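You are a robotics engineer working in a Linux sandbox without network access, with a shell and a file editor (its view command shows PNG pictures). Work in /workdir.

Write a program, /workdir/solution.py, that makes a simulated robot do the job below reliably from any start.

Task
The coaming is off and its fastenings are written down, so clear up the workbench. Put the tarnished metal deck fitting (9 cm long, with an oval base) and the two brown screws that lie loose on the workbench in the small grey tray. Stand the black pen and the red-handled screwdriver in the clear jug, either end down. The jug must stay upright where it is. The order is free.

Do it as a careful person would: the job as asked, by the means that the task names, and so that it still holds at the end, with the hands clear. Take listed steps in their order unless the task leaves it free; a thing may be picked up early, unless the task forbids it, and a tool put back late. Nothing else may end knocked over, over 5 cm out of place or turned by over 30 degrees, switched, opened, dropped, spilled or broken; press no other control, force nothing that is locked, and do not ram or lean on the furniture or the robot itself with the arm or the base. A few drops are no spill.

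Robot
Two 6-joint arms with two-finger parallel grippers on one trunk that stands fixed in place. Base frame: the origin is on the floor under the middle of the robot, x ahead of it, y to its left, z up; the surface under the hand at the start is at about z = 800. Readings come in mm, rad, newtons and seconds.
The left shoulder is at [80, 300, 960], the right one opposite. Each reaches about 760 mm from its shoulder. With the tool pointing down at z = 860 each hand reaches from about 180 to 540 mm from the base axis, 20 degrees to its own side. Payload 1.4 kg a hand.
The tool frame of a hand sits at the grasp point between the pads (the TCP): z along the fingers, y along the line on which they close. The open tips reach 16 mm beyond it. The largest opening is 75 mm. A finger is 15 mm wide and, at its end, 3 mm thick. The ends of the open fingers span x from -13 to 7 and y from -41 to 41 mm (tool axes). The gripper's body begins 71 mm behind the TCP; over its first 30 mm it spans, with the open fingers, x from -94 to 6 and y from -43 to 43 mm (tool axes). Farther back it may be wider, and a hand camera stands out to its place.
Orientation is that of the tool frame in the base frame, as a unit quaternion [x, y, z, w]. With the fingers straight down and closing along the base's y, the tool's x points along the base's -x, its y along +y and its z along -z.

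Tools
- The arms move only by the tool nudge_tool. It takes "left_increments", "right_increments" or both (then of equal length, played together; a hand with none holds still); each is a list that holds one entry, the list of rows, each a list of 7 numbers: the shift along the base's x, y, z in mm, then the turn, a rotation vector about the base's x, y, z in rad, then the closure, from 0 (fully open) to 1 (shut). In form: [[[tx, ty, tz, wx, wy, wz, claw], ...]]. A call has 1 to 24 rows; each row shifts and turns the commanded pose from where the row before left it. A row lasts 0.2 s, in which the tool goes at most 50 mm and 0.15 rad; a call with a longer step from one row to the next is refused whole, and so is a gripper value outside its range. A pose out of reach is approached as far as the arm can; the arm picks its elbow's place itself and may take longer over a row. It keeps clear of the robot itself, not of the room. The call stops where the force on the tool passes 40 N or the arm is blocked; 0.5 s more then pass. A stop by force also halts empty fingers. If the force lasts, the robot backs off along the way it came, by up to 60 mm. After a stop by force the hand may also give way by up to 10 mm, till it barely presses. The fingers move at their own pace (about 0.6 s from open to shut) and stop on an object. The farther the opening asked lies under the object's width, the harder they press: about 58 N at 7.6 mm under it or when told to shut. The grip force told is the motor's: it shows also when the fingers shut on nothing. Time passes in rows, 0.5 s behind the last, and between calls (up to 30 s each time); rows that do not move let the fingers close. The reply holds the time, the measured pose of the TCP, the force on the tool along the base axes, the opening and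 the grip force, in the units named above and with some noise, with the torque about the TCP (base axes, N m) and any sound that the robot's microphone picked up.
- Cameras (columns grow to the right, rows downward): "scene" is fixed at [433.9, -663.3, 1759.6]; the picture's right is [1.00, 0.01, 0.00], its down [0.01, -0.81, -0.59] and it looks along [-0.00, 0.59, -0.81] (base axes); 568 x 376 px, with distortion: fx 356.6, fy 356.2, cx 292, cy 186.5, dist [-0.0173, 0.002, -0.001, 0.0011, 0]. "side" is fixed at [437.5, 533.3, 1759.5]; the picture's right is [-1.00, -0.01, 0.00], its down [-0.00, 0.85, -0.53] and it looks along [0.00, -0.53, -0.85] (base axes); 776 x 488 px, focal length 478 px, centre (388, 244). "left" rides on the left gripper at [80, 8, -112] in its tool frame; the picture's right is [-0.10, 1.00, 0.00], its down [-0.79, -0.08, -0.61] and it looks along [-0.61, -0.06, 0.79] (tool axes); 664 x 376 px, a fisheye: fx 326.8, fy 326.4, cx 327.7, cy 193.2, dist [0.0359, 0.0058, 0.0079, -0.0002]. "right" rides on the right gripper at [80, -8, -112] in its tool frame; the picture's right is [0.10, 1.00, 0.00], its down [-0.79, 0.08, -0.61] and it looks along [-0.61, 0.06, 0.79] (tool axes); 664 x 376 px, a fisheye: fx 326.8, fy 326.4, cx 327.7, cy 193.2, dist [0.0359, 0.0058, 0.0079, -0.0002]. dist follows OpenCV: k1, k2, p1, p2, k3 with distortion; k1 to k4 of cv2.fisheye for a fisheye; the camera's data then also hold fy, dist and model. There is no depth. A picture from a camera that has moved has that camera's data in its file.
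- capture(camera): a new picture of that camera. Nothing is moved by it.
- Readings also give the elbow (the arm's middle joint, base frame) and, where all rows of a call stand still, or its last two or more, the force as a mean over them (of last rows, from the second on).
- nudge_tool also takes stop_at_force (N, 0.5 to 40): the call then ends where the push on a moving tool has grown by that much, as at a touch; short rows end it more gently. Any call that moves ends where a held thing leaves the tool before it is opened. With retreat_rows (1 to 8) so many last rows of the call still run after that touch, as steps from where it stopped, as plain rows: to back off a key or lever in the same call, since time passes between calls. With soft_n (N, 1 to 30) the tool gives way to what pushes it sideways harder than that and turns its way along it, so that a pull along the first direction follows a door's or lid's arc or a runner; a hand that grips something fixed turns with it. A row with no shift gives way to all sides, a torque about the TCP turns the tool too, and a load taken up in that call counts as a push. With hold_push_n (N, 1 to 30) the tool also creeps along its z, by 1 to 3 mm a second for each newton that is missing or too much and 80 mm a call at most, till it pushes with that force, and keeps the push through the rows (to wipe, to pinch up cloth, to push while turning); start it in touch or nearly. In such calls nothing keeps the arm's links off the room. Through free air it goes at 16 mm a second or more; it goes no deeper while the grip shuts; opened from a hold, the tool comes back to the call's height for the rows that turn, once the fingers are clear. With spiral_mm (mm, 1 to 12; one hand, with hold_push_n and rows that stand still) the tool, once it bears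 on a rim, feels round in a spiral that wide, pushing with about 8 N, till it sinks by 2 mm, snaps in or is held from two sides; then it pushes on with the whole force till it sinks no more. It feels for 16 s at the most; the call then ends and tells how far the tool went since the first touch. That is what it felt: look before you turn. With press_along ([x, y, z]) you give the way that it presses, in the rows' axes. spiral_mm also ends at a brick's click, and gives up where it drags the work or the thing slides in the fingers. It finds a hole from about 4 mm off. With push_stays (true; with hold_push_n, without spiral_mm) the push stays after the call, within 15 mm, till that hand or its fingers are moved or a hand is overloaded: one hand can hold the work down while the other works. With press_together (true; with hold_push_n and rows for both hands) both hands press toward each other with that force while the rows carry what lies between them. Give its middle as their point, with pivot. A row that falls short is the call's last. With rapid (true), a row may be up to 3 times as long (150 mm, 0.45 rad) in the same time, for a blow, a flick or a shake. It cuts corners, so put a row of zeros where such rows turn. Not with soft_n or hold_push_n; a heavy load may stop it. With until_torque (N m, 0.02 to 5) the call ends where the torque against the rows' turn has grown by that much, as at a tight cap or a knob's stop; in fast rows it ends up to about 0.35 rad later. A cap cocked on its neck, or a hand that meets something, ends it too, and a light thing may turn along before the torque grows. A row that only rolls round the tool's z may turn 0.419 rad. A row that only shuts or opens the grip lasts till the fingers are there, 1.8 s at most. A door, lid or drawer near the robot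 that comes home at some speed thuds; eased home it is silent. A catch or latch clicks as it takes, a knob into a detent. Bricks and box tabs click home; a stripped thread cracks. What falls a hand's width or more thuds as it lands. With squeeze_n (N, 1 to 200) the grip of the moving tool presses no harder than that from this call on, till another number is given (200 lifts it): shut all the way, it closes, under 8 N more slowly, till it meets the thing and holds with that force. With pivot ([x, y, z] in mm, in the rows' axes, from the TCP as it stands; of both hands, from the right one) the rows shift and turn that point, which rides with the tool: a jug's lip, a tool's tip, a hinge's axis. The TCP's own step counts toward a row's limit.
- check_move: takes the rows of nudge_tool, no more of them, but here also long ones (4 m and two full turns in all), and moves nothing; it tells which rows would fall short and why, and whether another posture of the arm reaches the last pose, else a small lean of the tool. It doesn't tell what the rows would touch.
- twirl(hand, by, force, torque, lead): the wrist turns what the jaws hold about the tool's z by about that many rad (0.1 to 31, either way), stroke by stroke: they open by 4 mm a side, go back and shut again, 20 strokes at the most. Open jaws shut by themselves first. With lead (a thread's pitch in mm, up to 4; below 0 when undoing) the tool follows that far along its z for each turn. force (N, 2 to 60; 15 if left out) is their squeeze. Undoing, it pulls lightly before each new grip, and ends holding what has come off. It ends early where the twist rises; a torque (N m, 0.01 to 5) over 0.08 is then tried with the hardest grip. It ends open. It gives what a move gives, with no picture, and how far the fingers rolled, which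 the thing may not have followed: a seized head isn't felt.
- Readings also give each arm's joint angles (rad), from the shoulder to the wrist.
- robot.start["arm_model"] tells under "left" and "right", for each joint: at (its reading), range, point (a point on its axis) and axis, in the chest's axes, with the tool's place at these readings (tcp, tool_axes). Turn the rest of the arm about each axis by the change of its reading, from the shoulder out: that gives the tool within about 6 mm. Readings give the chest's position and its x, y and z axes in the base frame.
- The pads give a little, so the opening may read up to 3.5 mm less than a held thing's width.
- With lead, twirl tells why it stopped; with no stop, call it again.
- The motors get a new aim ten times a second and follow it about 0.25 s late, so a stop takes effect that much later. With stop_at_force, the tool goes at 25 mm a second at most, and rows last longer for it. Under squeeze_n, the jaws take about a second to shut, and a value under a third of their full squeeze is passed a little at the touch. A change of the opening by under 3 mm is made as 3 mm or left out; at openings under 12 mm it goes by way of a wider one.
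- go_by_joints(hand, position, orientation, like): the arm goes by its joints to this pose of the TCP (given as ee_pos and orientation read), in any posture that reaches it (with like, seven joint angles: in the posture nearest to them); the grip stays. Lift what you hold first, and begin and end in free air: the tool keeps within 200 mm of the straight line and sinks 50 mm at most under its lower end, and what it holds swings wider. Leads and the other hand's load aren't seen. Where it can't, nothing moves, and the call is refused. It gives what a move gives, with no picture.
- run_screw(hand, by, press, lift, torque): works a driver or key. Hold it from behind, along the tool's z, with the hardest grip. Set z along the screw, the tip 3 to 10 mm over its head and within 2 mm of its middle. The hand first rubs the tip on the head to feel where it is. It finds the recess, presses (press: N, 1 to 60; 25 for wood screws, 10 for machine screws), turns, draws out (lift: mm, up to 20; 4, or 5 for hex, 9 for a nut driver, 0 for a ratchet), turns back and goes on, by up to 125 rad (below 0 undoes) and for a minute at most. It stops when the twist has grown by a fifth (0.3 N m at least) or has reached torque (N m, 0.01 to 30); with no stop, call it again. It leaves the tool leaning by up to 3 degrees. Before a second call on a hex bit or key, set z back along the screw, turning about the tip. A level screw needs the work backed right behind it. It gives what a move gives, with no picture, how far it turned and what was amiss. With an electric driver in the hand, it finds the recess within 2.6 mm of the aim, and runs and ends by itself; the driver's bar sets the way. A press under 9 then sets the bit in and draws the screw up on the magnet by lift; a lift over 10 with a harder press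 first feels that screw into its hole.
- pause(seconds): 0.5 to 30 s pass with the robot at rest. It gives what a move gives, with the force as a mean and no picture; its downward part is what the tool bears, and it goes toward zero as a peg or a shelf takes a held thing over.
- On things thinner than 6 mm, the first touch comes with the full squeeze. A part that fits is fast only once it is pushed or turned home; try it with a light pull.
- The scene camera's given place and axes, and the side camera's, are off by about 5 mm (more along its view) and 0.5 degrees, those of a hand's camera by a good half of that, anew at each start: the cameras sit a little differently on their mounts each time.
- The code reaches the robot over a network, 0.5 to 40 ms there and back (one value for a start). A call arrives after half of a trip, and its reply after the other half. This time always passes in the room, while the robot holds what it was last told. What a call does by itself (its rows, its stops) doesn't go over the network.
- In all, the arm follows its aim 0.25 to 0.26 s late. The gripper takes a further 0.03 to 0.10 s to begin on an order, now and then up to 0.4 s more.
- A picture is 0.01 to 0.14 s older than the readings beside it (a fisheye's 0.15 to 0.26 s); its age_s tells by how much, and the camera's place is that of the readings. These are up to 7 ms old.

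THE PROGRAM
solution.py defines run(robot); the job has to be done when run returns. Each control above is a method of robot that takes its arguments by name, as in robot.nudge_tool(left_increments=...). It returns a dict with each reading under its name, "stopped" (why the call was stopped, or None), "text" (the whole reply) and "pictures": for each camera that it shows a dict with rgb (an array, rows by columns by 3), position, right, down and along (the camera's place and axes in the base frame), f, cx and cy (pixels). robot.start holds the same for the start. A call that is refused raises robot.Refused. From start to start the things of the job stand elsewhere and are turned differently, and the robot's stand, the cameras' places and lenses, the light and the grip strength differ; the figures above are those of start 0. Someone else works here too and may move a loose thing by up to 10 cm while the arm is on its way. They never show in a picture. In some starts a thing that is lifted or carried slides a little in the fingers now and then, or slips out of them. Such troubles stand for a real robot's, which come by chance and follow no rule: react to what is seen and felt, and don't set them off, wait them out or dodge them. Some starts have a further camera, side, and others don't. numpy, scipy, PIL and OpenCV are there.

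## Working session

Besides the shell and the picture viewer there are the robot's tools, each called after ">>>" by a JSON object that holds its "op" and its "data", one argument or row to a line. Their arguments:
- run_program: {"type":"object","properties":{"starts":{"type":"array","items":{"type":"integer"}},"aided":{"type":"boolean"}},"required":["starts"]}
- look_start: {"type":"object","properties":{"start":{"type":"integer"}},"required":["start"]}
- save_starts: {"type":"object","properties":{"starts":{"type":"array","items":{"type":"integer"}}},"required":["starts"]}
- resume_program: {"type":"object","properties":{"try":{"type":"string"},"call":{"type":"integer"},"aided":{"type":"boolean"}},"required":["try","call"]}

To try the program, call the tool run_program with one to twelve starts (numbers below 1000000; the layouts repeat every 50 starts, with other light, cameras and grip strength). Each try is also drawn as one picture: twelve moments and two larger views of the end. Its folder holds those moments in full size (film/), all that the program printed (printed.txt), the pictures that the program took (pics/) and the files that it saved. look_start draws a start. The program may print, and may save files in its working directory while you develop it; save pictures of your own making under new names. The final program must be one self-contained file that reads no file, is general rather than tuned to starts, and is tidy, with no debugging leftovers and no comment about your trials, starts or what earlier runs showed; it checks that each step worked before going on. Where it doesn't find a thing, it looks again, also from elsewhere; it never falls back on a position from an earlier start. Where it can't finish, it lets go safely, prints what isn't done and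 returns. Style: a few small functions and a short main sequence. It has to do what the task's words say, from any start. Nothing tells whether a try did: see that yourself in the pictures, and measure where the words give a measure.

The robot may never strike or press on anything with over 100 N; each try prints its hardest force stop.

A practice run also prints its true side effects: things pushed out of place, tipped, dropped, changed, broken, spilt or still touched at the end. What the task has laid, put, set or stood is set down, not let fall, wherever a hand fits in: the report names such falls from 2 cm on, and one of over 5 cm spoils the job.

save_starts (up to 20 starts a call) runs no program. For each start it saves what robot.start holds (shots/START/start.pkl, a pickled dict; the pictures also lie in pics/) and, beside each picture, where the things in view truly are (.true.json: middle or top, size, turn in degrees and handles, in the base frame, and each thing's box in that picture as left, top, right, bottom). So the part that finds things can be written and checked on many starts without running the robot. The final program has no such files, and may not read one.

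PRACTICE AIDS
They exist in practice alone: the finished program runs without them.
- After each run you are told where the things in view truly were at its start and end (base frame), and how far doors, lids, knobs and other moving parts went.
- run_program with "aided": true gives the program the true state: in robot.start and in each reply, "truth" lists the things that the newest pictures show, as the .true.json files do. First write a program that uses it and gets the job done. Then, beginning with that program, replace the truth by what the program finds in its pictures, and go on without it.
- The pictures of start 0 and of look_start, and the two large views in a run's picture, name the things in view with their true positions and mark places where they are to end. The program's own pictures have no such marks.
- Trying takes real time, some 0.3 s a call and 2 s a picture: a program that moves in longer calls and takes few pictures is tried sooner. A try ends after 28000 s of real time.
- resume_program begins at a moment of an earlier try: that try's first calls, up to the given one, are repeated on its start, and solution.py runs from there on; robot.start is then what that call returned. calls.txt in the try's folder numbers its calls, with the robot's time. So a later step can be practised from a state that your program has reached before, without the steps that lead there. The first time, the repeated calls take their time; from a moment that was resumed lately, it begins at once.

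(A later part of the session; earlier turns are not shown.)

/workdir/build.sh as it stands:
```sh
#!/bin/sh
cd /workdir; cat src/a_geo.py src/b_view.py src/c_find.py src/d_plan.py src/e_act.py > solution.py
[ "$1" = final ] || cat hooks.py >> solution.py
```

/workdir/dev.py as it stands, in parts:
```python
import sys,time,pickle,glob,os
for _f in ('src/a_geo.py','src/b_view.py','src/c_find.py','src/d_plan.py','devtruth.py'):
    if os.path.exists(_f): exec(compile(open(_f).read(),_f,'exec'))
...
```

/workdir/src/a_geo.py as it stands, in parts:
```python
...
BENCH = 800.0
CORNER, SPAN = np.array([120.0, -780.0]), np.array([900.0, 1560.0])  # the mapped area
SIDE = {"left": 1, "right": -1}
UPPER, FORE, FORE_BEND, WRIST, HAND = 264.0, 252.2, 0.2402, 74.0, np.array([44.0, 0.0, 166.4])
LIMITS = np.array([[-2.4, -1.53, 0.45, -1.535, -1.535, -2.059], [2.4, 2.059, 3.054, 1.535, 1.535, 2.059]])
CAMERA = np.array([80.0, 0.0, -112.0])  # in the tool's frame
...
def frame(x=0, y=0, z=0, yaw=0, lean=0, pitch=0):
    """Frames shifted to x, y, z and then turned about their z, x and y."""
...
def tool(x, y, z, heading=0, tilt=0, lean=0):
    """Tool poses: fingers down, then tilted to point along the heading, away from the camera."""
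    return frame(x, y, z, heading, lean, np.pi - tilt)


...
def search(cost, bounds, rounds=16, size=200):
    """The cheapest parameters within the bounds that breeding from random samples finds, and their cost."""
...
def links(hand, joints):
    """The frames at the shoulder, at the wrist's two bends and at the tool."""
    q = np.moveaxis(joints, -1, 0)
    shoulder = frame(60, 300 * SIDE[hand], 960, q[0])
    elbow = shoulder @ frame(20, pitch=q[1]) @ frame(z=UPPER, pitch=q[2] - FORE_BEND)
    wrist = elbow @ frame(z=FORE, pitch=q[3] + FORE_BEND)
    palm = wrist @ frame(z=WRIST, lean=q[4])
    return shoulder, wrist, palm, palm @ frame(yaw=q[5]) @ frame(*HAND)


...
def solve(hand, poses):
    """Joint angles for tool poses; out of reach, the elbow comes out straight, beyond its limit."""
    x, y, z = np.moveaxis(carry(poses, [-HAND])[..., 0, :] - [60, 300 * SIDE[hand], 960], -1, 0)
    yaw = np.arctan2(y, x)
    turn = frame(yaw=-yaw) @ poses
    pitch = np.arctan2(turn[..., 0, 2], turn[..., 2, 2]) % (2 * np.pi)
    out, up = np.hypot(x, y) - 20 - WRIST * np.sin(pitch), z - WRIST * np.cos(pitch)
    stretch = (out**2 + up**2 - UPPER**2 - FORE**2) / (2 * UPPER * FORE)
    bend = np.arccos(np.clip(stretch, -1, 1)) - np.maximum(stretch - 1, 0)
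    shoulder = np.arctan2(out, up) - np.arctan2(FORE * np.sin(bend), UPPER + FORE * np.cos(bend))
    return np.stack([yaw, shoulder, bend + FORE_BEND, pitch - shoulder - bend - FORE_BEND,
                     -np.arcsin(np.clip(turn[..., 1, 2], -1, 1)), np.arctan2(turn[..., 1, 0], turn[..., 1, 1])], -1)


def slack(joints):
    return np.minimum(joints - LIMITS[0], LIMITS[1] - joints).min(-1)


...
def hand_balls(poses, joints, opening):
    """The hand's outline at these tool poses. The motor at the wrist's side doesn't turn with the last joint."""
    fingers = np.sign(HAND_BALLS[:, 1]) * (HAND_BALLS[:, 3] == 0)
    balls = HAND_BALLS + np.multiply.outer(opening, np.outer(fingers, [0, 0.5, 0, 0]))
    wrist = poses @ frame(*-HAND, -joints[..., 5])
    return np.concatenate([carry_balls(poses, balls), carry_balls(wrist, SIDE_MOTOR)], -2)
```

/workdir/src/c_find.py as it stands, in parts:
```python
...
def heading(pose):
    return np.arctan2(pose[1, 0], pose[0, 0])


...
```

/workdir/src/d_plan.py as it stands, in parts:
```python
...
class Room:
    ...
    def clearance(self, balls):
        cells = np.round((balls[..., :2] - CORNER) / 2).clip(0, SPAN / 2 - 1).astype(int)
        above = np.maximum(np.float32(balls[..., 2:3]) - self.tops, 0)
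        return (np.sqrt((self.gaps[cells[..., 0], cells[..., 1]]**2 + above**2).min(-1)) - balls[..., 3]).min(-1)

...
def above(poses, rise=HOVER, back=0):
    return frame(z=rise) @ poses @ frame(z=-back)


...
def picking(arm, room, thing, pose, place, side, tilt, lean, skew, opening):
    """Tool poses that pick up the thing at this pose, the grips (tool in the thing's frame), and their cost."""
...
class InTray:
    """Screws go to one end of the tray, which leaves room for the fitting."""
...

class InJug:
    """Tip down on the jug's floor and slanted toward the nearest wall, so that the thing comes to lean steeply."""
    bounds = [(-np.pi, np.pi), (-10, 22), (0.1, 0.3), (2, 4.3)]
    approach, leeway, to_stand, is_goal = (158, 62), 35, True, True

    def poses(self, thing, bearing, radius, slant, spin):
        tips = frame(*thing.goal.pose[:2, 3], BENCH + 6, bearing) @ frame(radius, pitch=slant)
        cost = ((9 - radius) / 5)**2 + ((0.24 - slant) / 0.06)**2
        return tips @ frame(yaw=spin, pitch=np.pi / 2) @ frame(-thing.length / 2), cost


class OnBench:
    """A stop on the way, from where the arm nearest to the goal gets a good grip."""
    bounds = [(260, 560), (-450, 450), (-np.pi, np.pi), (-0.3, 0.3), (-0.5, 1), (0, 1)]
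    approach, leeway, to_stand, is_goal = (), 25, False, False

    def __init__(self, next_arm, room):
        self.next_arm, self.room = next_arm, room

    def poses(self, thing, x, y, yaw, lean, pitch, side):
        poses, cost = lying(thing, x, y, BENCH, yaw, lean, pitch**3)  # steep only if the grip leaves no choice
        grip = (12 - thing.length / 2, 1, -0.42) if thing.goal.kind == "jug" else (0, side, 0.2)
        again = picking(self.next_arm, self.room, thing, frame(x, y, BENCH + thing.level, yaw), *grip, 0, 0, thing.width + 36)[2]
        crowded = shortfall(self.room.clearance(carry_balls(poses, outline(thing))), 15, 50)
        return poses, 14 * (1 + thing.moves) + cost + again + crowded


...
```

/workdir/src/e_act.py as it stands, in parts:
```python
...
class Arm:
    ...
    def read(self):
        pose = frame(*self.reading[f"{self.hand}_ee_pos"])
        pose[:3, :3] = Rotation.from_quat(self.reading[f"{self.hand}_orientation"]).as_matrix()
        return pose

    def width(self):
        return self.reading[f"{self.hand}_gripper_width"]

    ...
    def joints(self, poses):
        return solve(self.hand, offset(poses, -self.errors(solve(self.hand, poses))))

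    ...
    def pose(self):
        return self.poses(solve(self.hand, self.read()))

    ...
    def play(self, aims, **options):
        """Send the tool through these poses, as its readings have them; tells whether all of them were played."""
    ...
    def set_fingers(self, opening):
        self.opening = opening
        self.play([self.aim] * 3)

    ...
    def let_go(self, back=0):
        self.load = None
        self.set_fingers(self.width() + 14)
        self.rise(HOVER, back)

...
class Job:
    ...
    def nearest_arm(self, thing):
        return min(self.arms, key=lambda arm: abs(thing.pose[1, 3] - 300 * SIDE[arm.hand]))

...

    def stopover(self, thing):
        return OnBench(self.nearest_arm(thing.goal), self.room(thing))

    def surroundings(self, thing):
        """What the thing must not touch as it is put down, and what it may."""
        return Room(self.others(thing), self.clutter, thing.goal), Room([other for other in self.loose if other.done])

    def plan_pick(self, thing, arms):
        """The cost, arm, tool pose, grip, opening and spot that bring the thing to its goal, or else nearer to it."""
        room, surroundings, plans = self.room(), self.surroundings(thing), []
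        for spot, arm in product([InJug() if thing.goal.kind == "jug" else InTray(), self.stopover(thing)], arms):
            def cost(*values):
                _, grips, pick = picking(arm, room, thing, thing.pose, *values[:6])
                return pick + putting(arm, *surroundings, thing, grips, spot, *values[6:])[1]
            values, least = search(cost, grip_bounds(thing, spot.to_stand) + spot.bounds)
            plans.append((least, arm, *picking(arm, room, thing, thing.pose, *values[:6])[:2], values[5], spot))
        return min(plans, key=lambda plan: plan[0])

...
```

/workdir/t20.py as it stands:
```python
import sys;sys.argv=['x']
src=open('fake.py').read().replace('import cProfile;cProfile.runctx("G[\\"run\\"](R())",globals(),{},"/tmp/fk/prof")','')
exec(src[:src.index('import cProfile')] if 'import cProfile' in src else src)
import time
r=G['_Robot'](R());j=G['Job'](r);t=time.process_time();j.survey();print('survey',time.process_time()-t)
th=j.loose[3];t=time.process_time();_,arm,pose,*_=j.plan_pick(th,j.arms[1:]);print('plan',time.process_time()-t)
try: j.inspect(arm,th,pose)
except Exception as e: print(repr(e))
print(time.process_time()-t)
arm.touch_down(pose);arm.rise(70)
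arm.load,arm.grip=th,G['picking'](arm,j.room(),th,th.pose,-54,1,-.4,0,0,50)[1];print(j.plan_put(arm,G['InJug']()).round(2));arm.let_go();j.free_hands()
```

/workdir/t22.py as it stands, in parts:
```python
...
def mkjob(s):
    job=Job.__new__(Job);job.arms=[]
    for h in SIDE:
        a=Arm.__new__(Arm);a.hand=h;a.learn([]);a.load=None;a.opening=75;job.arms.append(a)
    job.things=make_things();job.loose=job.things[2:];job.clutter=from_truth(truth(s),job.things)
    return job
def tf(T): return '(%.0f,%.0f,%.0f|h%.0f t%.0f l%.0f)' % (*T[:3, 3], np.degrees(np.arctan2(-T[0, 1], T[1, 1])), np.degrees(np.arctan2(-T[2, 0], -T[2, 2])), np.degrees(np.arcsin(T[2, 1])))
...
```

```bash
cd /workdir; awk '$1>333 && $1<348' runs/023_start32/moves.txt; echo; awk '$1>295 && $1<310' runs/023_start39/moves.txt; echo; awk '$1>382 && $1<396' runs/023_start39/moves.txt; echo; t=$(grep "landed pen.*z 86" runs/022_start24/events.txt | awk '{print $1}'); awk -v t=$t '$1>t-9 && $1<t+5' runs/022_start24/moves.txt; diff cache2/src_022/e_act.py src/e_act.py; grep -n "hold_push" runs/023_start32/calls.txt | tail -3 | cut -c1-600
```

```text
334.0 nudge_tool [('right_increments', 9)] ('r', [564.0, -147.0, 1120.0], [4.0, 4.0, 4.0], 25.4)
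337.1 nudge_tool [('right_increments', 13)] ('r', [615.0, -170.0, 979.0], [1.0, 1.0, 2.0], 25.4)
338.1 nudge_tool [('right_increments', 2)] ('r', [618.0, -172.0, 954.0], [1.0, 0.0, 1.0], 25.4)
339.6 nudge_tool [('right_increments', 5)] ('r', [618.0, -171.0, 939.0], [-0.0, 0.0, 2.0], 25.4)
341.2 nudge_tool [('right_increments', 5)] ('r', [620.0, -171.0, 933.0], [-0.0, 1.0, 2.0], 25.4)
342.7 nudge_tool [('right_increments', 5)] ('r', [622.0, -170.0, 932.0], [4.0, 2.0, 3.0], 25.4)
344.3 nudge_tool [('right_increments', 3)] ('r', [623.0, -170.0, 932.0], [1.0, 0.0, 3.0], 39.4)
346.6 nudge_tool [('right_increments', 9)] ('r', [573.0, -151.0, 1023.0], [1.0, -1.0, -2.0], 39.4)

295.8 nudge_tool [('right_increments', 7)] ('r', [549.0, -19.0, 1112.0], [-9.0, -4.0, -7.0], 12.6)
298.9 nudge_tool [('right_increments', 13)] ('r', [596.0, 9.0, 972.0], [-0.0, 1.0, 2.0], 12.5)
300.1 nudge_tool [('right_increments', 3)] ('r', [599.0, 6.0, 943.0], [1.0, 0.0, 2.0], 12.5)
301.6 nudge_tool [('right_increments', 5)] ('r', [599.0, 6.0, 930.0], [-1.0, 1.0, 2.0], 12.5)
303.1 nudge_tool [('right_increments', 5)] ('r', [601.0, 7.0, 927.0], [-3.0, -2.0, 4.0], 12.5)
304.6 nudge_tool [('right_increments', 5)] ('r', [603.0, 8.0, 927.0], [-1.0, -1.0, 3.0], 12.5)
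306.0 nudge_tool [('right_increments', 3)] ('r', [601.0, 7.0, 917.0], [-0.0, -0.0, 2.0], 26.6)
308.3 nudge_tool [('right_increments', 9)] ('r', [555.0, -21.0, 1012.0], [-3.0, -2.0, -4.0], 26.6)

382.7 nudge_tool [('right_increments', 11)] ('r', [543.0, -12.0, 1104.0], [2.0, 1.0, -1.0], 25.4)
385.6 nudge_tool [('right_increments', 12)] ('r', [596.0, -6.0, 967.0], [-2.0, -0.0, 0.0], 25.3)
386.6 nudge_tool [('right_increments', 2)] ('r', [604.0, -4.0, 944.0], [5.0, 4.0, 1.0], 25.3)
388.1 nudge_tool [('right_increments', 5)] ('r', [605.0, -4.0, 932.0], [2.0, 2.0, 1.0], 25.3)
389.6 nudge_tool [('right_increments', 5)] ('r', [606.0, -3.0, 928.0], [0.0, 1.0, 2.0], 25.3)
391.1 nudge_tool [('right_increments', 5)] ('r', [608.0, -2.0, 927.0], [0.0, 1.0, 3.0], 25.3)
392.5 nudge_tool [('right_increments', 3)] ('r', [609.0, -2.0, 926.0], [0.0, 0.0, 3.0], 39.4)
394.8 nudge_tool [('right_increments', 9)] ('r', [556.0, -12.0, 1017.0], [1.0, -0.0, -4.0], 39.4)

279.3 nudge_tool [('right_increments', 9)] ('r', [554.0, -75.0, 1116.0], [-4.0, -2.0, -2.0], 12.7)
282.2 nudge_tool [('right_increments', 12)] ('r', [591.0, -43.0, 976.0], [-5.0, -3.0, -1.0], 12.7)
283.2 nudge_tool [('right_increments', 2)] ('r', [591.0, -40.0, 949.0], [2.0, -0.0, 3.0], 12.7)
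284.7 nudge_tool [('right_increments', 5)] ('r', [591.0, -39.0, 935.0], [2.0, -0.0, 3.0], 12.7)
286.2 nudge_tool [('right_increments', 5)] ('r', [592.0, -39.0, 923.0], [-2.0, -2.0, 2.0], 12.7)
287.7 nudge_tool [('right_increments', 5)] ('r', [594.0, -38.0, 923.0], [0.0, -1.0, 4.0], 12.7)
289.1 nudge_tool [('right_increments', 3)] ('r', [594.0, -38.0, 920.0], [0.0, 0.0, 3.0], 26.7)
291.4 nudge_tool [('right_increments', 9)] ('r', [549.0, -68.0, 1018.0], [-4.0, -0.0, -4.0], 26.7)
260c260
<             if spot.to_stand:
---
>             if spot.to_stand and arm.holds() and thing.moves < 3:
```

```bash
cd /workdir; cp -r src cache2/src_023; python3 - <<'E'
s=open('src/d_plan.py').read()
old=s[s.index("class InJug:"):s.index("class OnBench:")]
new='''class InJug:
    """Tip down on the jug's floor and slanted toward the nearest wall, so that the thing comes to lean steeply.

    The first thing leans to one side of the arm's reach, which leaves room for the second on the other.
    """
    bounds = [(-np.pi, np.pi), (-10, 22), (0.1, 0.3), (2, 4.3)]
    approach, leeway, to_stand, is_goal = (158, 62), 35, True, True

    def __init__(self, ahead, contents):
        self.avoid, self.gap = (heading(contents[0].pose) + np.pi, 1.5) if contents else (ahead, 0.9)

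    def poses(self, thing, bearing, radius, slant, spin):
        tips = frame(*thing.goal.pose[:2, 3], BENCH + 6, bearing) @ frame(radius, pitch=slant)
        near = np.maximum(self.gap - np.arccos(np.cos(bearing - self.avoid)), 0)
        cost = ((9 - radius) / 5)**2 + ((0.24 - slant) / 0.06)**2 + (near / 0.15)**2
        return tips @ frame(yaw=spin, pitch=np.pi / 2) @ frame(-thing.length / 2), cost


'''
s=s.replace(old,new)
open('src/d_plan.py','w').write(s)
s=open('src/e_act.py').read()
s=s.replace('''    def stopover(self, thing):
''','''    def destination(self, thing, arm):
        if thing.goal.kind == "tray":
            return InTray()
        ahead = solve(arm.hand, tool(*thing.goal.pose[:3, 3]) @ frame(*HAND * [1, 0, 0]))[0]
        return InJug(ahead, [other for other in self.loose if other.done and other.goal is thing.goal])

    def stopover(self, thing):
''')
s=s.replace('''        for spot, arm in product([InJug() if thing.goal.kind == "jug" else InTray(), self.stopover(thing)], arms):
''','''        for arm, spot in [(arm, spot) for arm in arms for spot in (self.destination(thing, arm), self.stopover(thing))]:
''')
s=s.replace('''        self.load = None
        self.set_fingers(self.width() + 14)
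''','''        self.play([above(self.aim, 8)] * 2)  # the arm rests on the thing, and would drop as the fingers open
        self.load = None
        self.set_fingers(self.width() + 14)
''')
s=s.replace('''        ahead = solve(arm.hand, tool(*thing.goal.pose[:3, 3]) @ frame(*HAND * [1, 0, 0]))[0]
        return InJug(ahead, [''','''        x, y = thing.goal.pose[:2, 3] - SHOULDERS[arm.hand][:2]
        return InJug(np.arctan2(y, x), [''')
s=s.replace("abs(thing.pose[1, 3] - 300 * SIDE[arm.hand])","abs(thing.pose[1, 3] - SHOULDERS[arm.hand][1])")
open('src/e_act.py','w').write(s)
s=open('src/a_geo.py').read()
s=s.replace('''SIDE = {"left": 1, "right": -1}
''','''SIDE = {"left": 1, "right": -1}
SHOULDERS = {hand: np.array([60.0, 300.0 * side, 960.0]) for hand, side in SIDE.items()}
''')
s=s.replace("frame(60, 300 * SIDE[hand], 960, q[0])","frame(*SHOULDERS[hand], q[0])").replace("- [60, 300 * SIDE[hand], 960], -1, 0)","- SHOULDERS[hand], -1, 0)")
open('src/a_geo.py','w').write(s)
E
cat > t64.py <<'E'
exec(open('t22.py').read().split("if __name__")[0])
for s in map(int,sys.argv[1:]):
    job=mkjob(s);out=[]
    for th in job.loose[3:]:
        sur=job.surroundings(th);arm=job.nearest_arm(th.goal);spot=job.destination(th,arm)
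        if th.kind=='pen': ahead=spot.avoid
        g=picking(arm,sur[0],th,th.pose,12-th.length/2,1,-.42,0,0,50)[1]
        f=partial(putting,arm,*sur,th,g,spot);v,c=search(lambda *v:f(*v)[1],InJug.bounds);P=f(*v)[0]
        th.pose=P@np.linalg.inv(g);th.done=True
        out.append('%4.0f b%4.0f r%.0f s%.2f sp%4.0f t%s cl%.0f sl%.2f'%(c,np.degrees(v[0]-ahead),v[1],v[2],np.degrees(v[3]),tf(P).split(' t')[1][:-1],sur[0].clearance(hand_balls(P,arm.joints(P),th.width+10)),min(slack(arm.joints(P)),slack(arm.joints(above(P,158,62))))))
    print(s,arm.hand[0],th.goal.pose[:2,3].round(),round(np.degrees(heading(th.goal.pose))),' | '.join(out))
E
export OMP_NUM_THREADS=1 OPENBLAS_NUM_THREADS=1; time python3 t64.py $(seq 0 39)
```

```text
0 r [611. -23.] 96    9 b  43 r8 s0.15 sp 155 t58 l-4 cl6 sl0.26 |   14 b -35 r11 s0.12 sp 197 t60 l2 cl7 sl0.25
1 r [ 475. -100.] 0    1 b -50 r7 s0.21 sp 183 t54 l1 cl16 sl0.31 |    7 b  39 r6 s0.16 sp 180 t57 l0 cl12 sl0.57
2 r [ 546. -152.] 170    1 b  52 r7 s0.20 sp 173 t55 l-1 cl15 sl0.30 |    7 b -48 r7 s0.16 sp 182 t57 l0 cl12 sl0.33
3 r [ 575. -100.] 0    2 b  48 r8 s0.21 sp 164 t54 l-3 cl12 sl0.33 |    7 b -37 r5 s0.16 sp 182 t57 l0 cl13 sl0.29
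4 r [625. -50.] 0   10 b  46 r9 s0.15 sp 154 t58 l-4 cl6 sl0.24 |   14 b -32 r11 s0.11 sp 195 t60 l2 cl7 sl0.26
5 l [575.   0.] 0    7 b -44 r9 s0.19 sp 202 t56 l4 cl8 sl0.24 |   11 b  35 r11 s0.13 sp 169 t59 l-1 cl9 sl0.28
6 r [ 598. -184.] 5    2 b -48 r8 s0.21 sp 193 t54 l3 cl13 sl0.29 |    8 b  36 r5 s0.16 sp 178 t57 l-0 cl12 sl0.34
7 r [475. -50.] 0    1 b -52 r7 s0.20 sp 185 t54 l1 cl16 sl0.30 |    7 b  48 r5 s0.16 sp 181 t57 l0 cl13 sl0.28
8 r [539. -51.] 89    1 b -48 r8 s0.20 sp 191 t55 l2 cl14 sl0.31 |    7 b  40 r7 s0.15 sp 179 t57 l-0 cl12 sl0.33
9 l [581.   3.] -98    6 b  43 r9 s0.16 sp 160 t57 l-3 cl9 sl0.27 |   11 b -36 r7 s0.14 sp 194 t58 l2 cl8 sl0.26
10 r [595. -70.] -86    4 b -45 r9 s0.19 sp 198 t56 l3 cl10 sl0.28 |    9 b  37 r7 s0.15 sp 170 t57 l-2 cl10 sl0.29
11 l [610.  20.] 80   10 b -45 r8 s0.16 sp 206 t58 l4 cl6 sl0.24 |   13 b  34 r10 s0.11 sp 165 t60 l-2 cl8 sl0.26
12 r [ 575. -121.] 93    2 b -45 r7 s0.20 sp 190 t55 l2 cl15 sl0.30 |    8 b  39 r5 s0.16 sp 178 t57 l-0 cl12 sl0.29
13 r [475. -50.] 0    1 b -50 r7 s0.20 sp 184 t54 l1 cl16 sl0.29 |    7 b  37 r6 s0.16 sp 182 t57 l0 cl13 sl0.56
14 r [ 534. -100.] 9    1 b -50 r6 s0.20 sp 187 t54 l2 cl15 sl0.31 |    7 b  40 r6 s0.17 sp 179 t56 l-0 cl12 sl0.44
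15 r [529. -62.] -5    1 b  48 r7 s0.20 sp 172 t55 l-2 cl15 sl0.31 |    7 b -47 r7 s0.16 sp 184 t57 l1 cl12 sl0.28
16 r [ 575. -100.] 0    2 b  45 r8 s0.20 sp 168 t55 l-2 cl13 sl0.28 |    7 b -42 r7 s0.15 sp 187 t57 l1 cl11 sl0.33
17 r [575. -50.] 0    3 b  44 r10 s0.20 sp 164 t55 l-3 cl12 sl0.27 |    8 b -40 r7 s0.16 sp 190 t57 l2 cl10 sl0.28
18 r [525. -50.] 0    1 b  49 r7 s0.21 sp 171 t54 l-2 cl14 sl0.29 |    7 b -40 r6 s0.16 sp 181 t57 l0 cl12 sl0.38
19 r [458. -99.] 78    1 b -50 r7 s0.21 sp 182 t54 l0 cl16 sl0.31 |    7 b  47 r6 s0.16 sp 178 t57 l-0 cl12 sl0.47
20 r [629.  -0.] 106   15 b  44 r7 s0.11 sp 150 t60 l-3 cl4 sl0.23 |   19 b -39 r8 s0.10 sp 210 t61 l3 cl4 sl0.22
21 r [630. -74.] 81    9 b  41 r10 s0.15 sp 158 t58 l-3 cl7 sl0.27 |   14 b -37 r11 s0.13 sp 200 t59 l3 cl6 sl0.23
22 r [525. -50.] 0    1 b  48 r7 s0.20 sp 172 t55 l-2 cl15 sl0.29 |    7 b -39 r4 s0.17 sp 180 t56 l-0 cl12 sl0.31
23 r [ 575. -100.] 0    2 b  44 r8 s0.21 sp 168 t54 l-2 cl14 sl0.30 |    8 b -40 r8 s0.15 sp 184 t57 l1 cl11 sl0.29
24 r [577. -55.] -166    3 b  43 r9 s0.19 sp 164 t55 l-3 cl12 sl0.30 |    8 b -38 r8 s0.14 sp 186 t58 l1 cl12 sl0.27
25 l [475.   0.] 0    1 b -51 r7 s0.20 sp 187 t55 l1 cl15 sl0.30 |    7 b  45 r6 s0.16 sp 179 t57 l-0 cl12 sl0.34
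26 r [540. -76.] -93    1 b  50 r7 s0.21 sp 170 t54 l-2 cl14 sl0.29 |    7 b -38 r6 s0.17 sp 183 t56 l0 cl12 sl0.47
27 l [525.   0.] 0    2 b  45 r7 s0.21 sp 168 t54 l-3 cl13 sl0.28 |    8 b -36 r8 s0.15 sp 183 t57 l1 cl12 sl0.37
28 r [ 458. -113.] 150    1 b  52 r6 s0.20 sp 177 t54 l-1 cl16 sl0.31 |    7 b -34 r6 s0.16 sp 183 t57 l1 cl13 sl0.74
29 r [ 650. -182.] 98    7 b -41 r8 s0.15 sp 197 t57 l3 cl10 sl0.24 |   12 b  35 r8 s0.14 sp 167 t58 l-2 cl9 sl0.24
30 r [ 625. -150.] 0    4 b -45 r9 s0.19 sp 199 t56 l4 cl10 sl0.27 |    9 b  36 r8 s0.15 sp 170 t57 l-1 cl10 sl0.26
31 r [ 408. -162.] 73    1 b  51 r7 s0.21 sp 176 t54 l-1 cl16 sl0.30 |    7 b -45 r6 s0.16 sp 179 t57 l-0 cl12 sl0.39
32 r [ 603. -155.] -71    2 b  47 r8 s0.20 sp 164 t55 l-3 cl12 sl0.30 |    8 b -38 r9 s0.14 sp 184 t58 l1 cl11 sl0.27
33 r [518. -12.] -86    1 b -49 r7 s0.21 sp 192 t54 l2 cl14 sl0.29 |    7 b  37 r6 s0.15 sp 180 t57 l-0 cl13 sl0.36
34 r [ 575. -100.] 0    2 b -47 r7 s0.20 sp 193 t55 l3 cl13 sl0.28 |    7 b  38 r6 s0.15 sp 176 t57 l-1 cl12 sl0.33
35 r [575. -50.] 0    3 b  44 r9 s0.20 sp 164 t55 l-3 cl11 sl0.27 |    8 b -36 r6 s0.15 sp 185 t58 l1 cl12 sl0.29
36 l [525.   0.] 0    2 b  48 r8 s0.20 sp 166 t55 l-3 cl12 sl0.30 |    7 b -35 r6 s0.15 sp 180 t57 l-0 cl13 sl0.30
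37 r [431. -42.] 9    1 b  53 r6 s0.21 sp 176 t54 l-1 cl16 sl0.29 |    7 b -44 r5 s0.17 sp 181 t56 l0 cl12 sl0.50
38 r [525. -50.] 0    1 b -50 r8 s0.20 sp 189 t55 l2 cl14 sl0.30 |    7 b  37 r6 s0.16 sp 178 t57 l-0 cl12 sl0.48
39 l [575.   0.] 0    6 b  43 r9 s0.16 sp 162 t57 l-3 cl10 sl0.25 |   11 b -39 r8 s0.15 sp 194 t58 l2 cl8 sl0.23
real	0m35.379s
user	0m35.076s
sys	0m0.240s
```

```bash
cd /workdir; sed -i 's/(near \/ 0.15)\*\*2/(near \/ 0.18)**2/' src/d_plan.py; ./build.sh; export OMP_NUM_THREADS=1 OPENBLAS_NUM_THREADS=1; timeout 500 python3 t20.py 2>&1 | tail -5; rm -f events.txt moves.txt log.pkl
```

```text
Traceback (most recent call last):
  File "/workdir/t20.py", line 11, in <module>
    arm.load,arm.grip=th,G['picking'](arm,j.room(),th,th.pose,-54,1,-.4,0,0,50)[1];print(j.plan_put(arm,G['InJug']()).round(2));arm.let_go();j.free_hands()
                                                                                                        ~~~~~~~~~~^^
TypeError: InJug.__init__() missing 2 required positional arguments: 'ahead' and 'contents'
```

```bash
cd /workdir; sed -i "s/G\['InJug'\]()/j.destination(th,arm)/" t20.py; export OMP_NUM_THREADS=1 OPENBLAS_NUM_THREADS=1; timeout 500 python3 t20.py 2>&1 | tail -8; rm -f events.txt moves.txt log.pkl
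```

```text
survey 21.78059476
plan 1.7959108280000002
2.952884888
[[-3.1000e-01 -7.4000e-01  6.0000e-01  6.1186e+02]
 [-4.0000e-01  6.7000e-01  6.2000e-01 -3.2000e-01]
 [-8.6000e-01 -5.0000e-02 -5.0000e-01  9.3175e+02]
 [ 0.0000e+00  0.0000e+00  0.0000e+00  1.0000e+00]]
```

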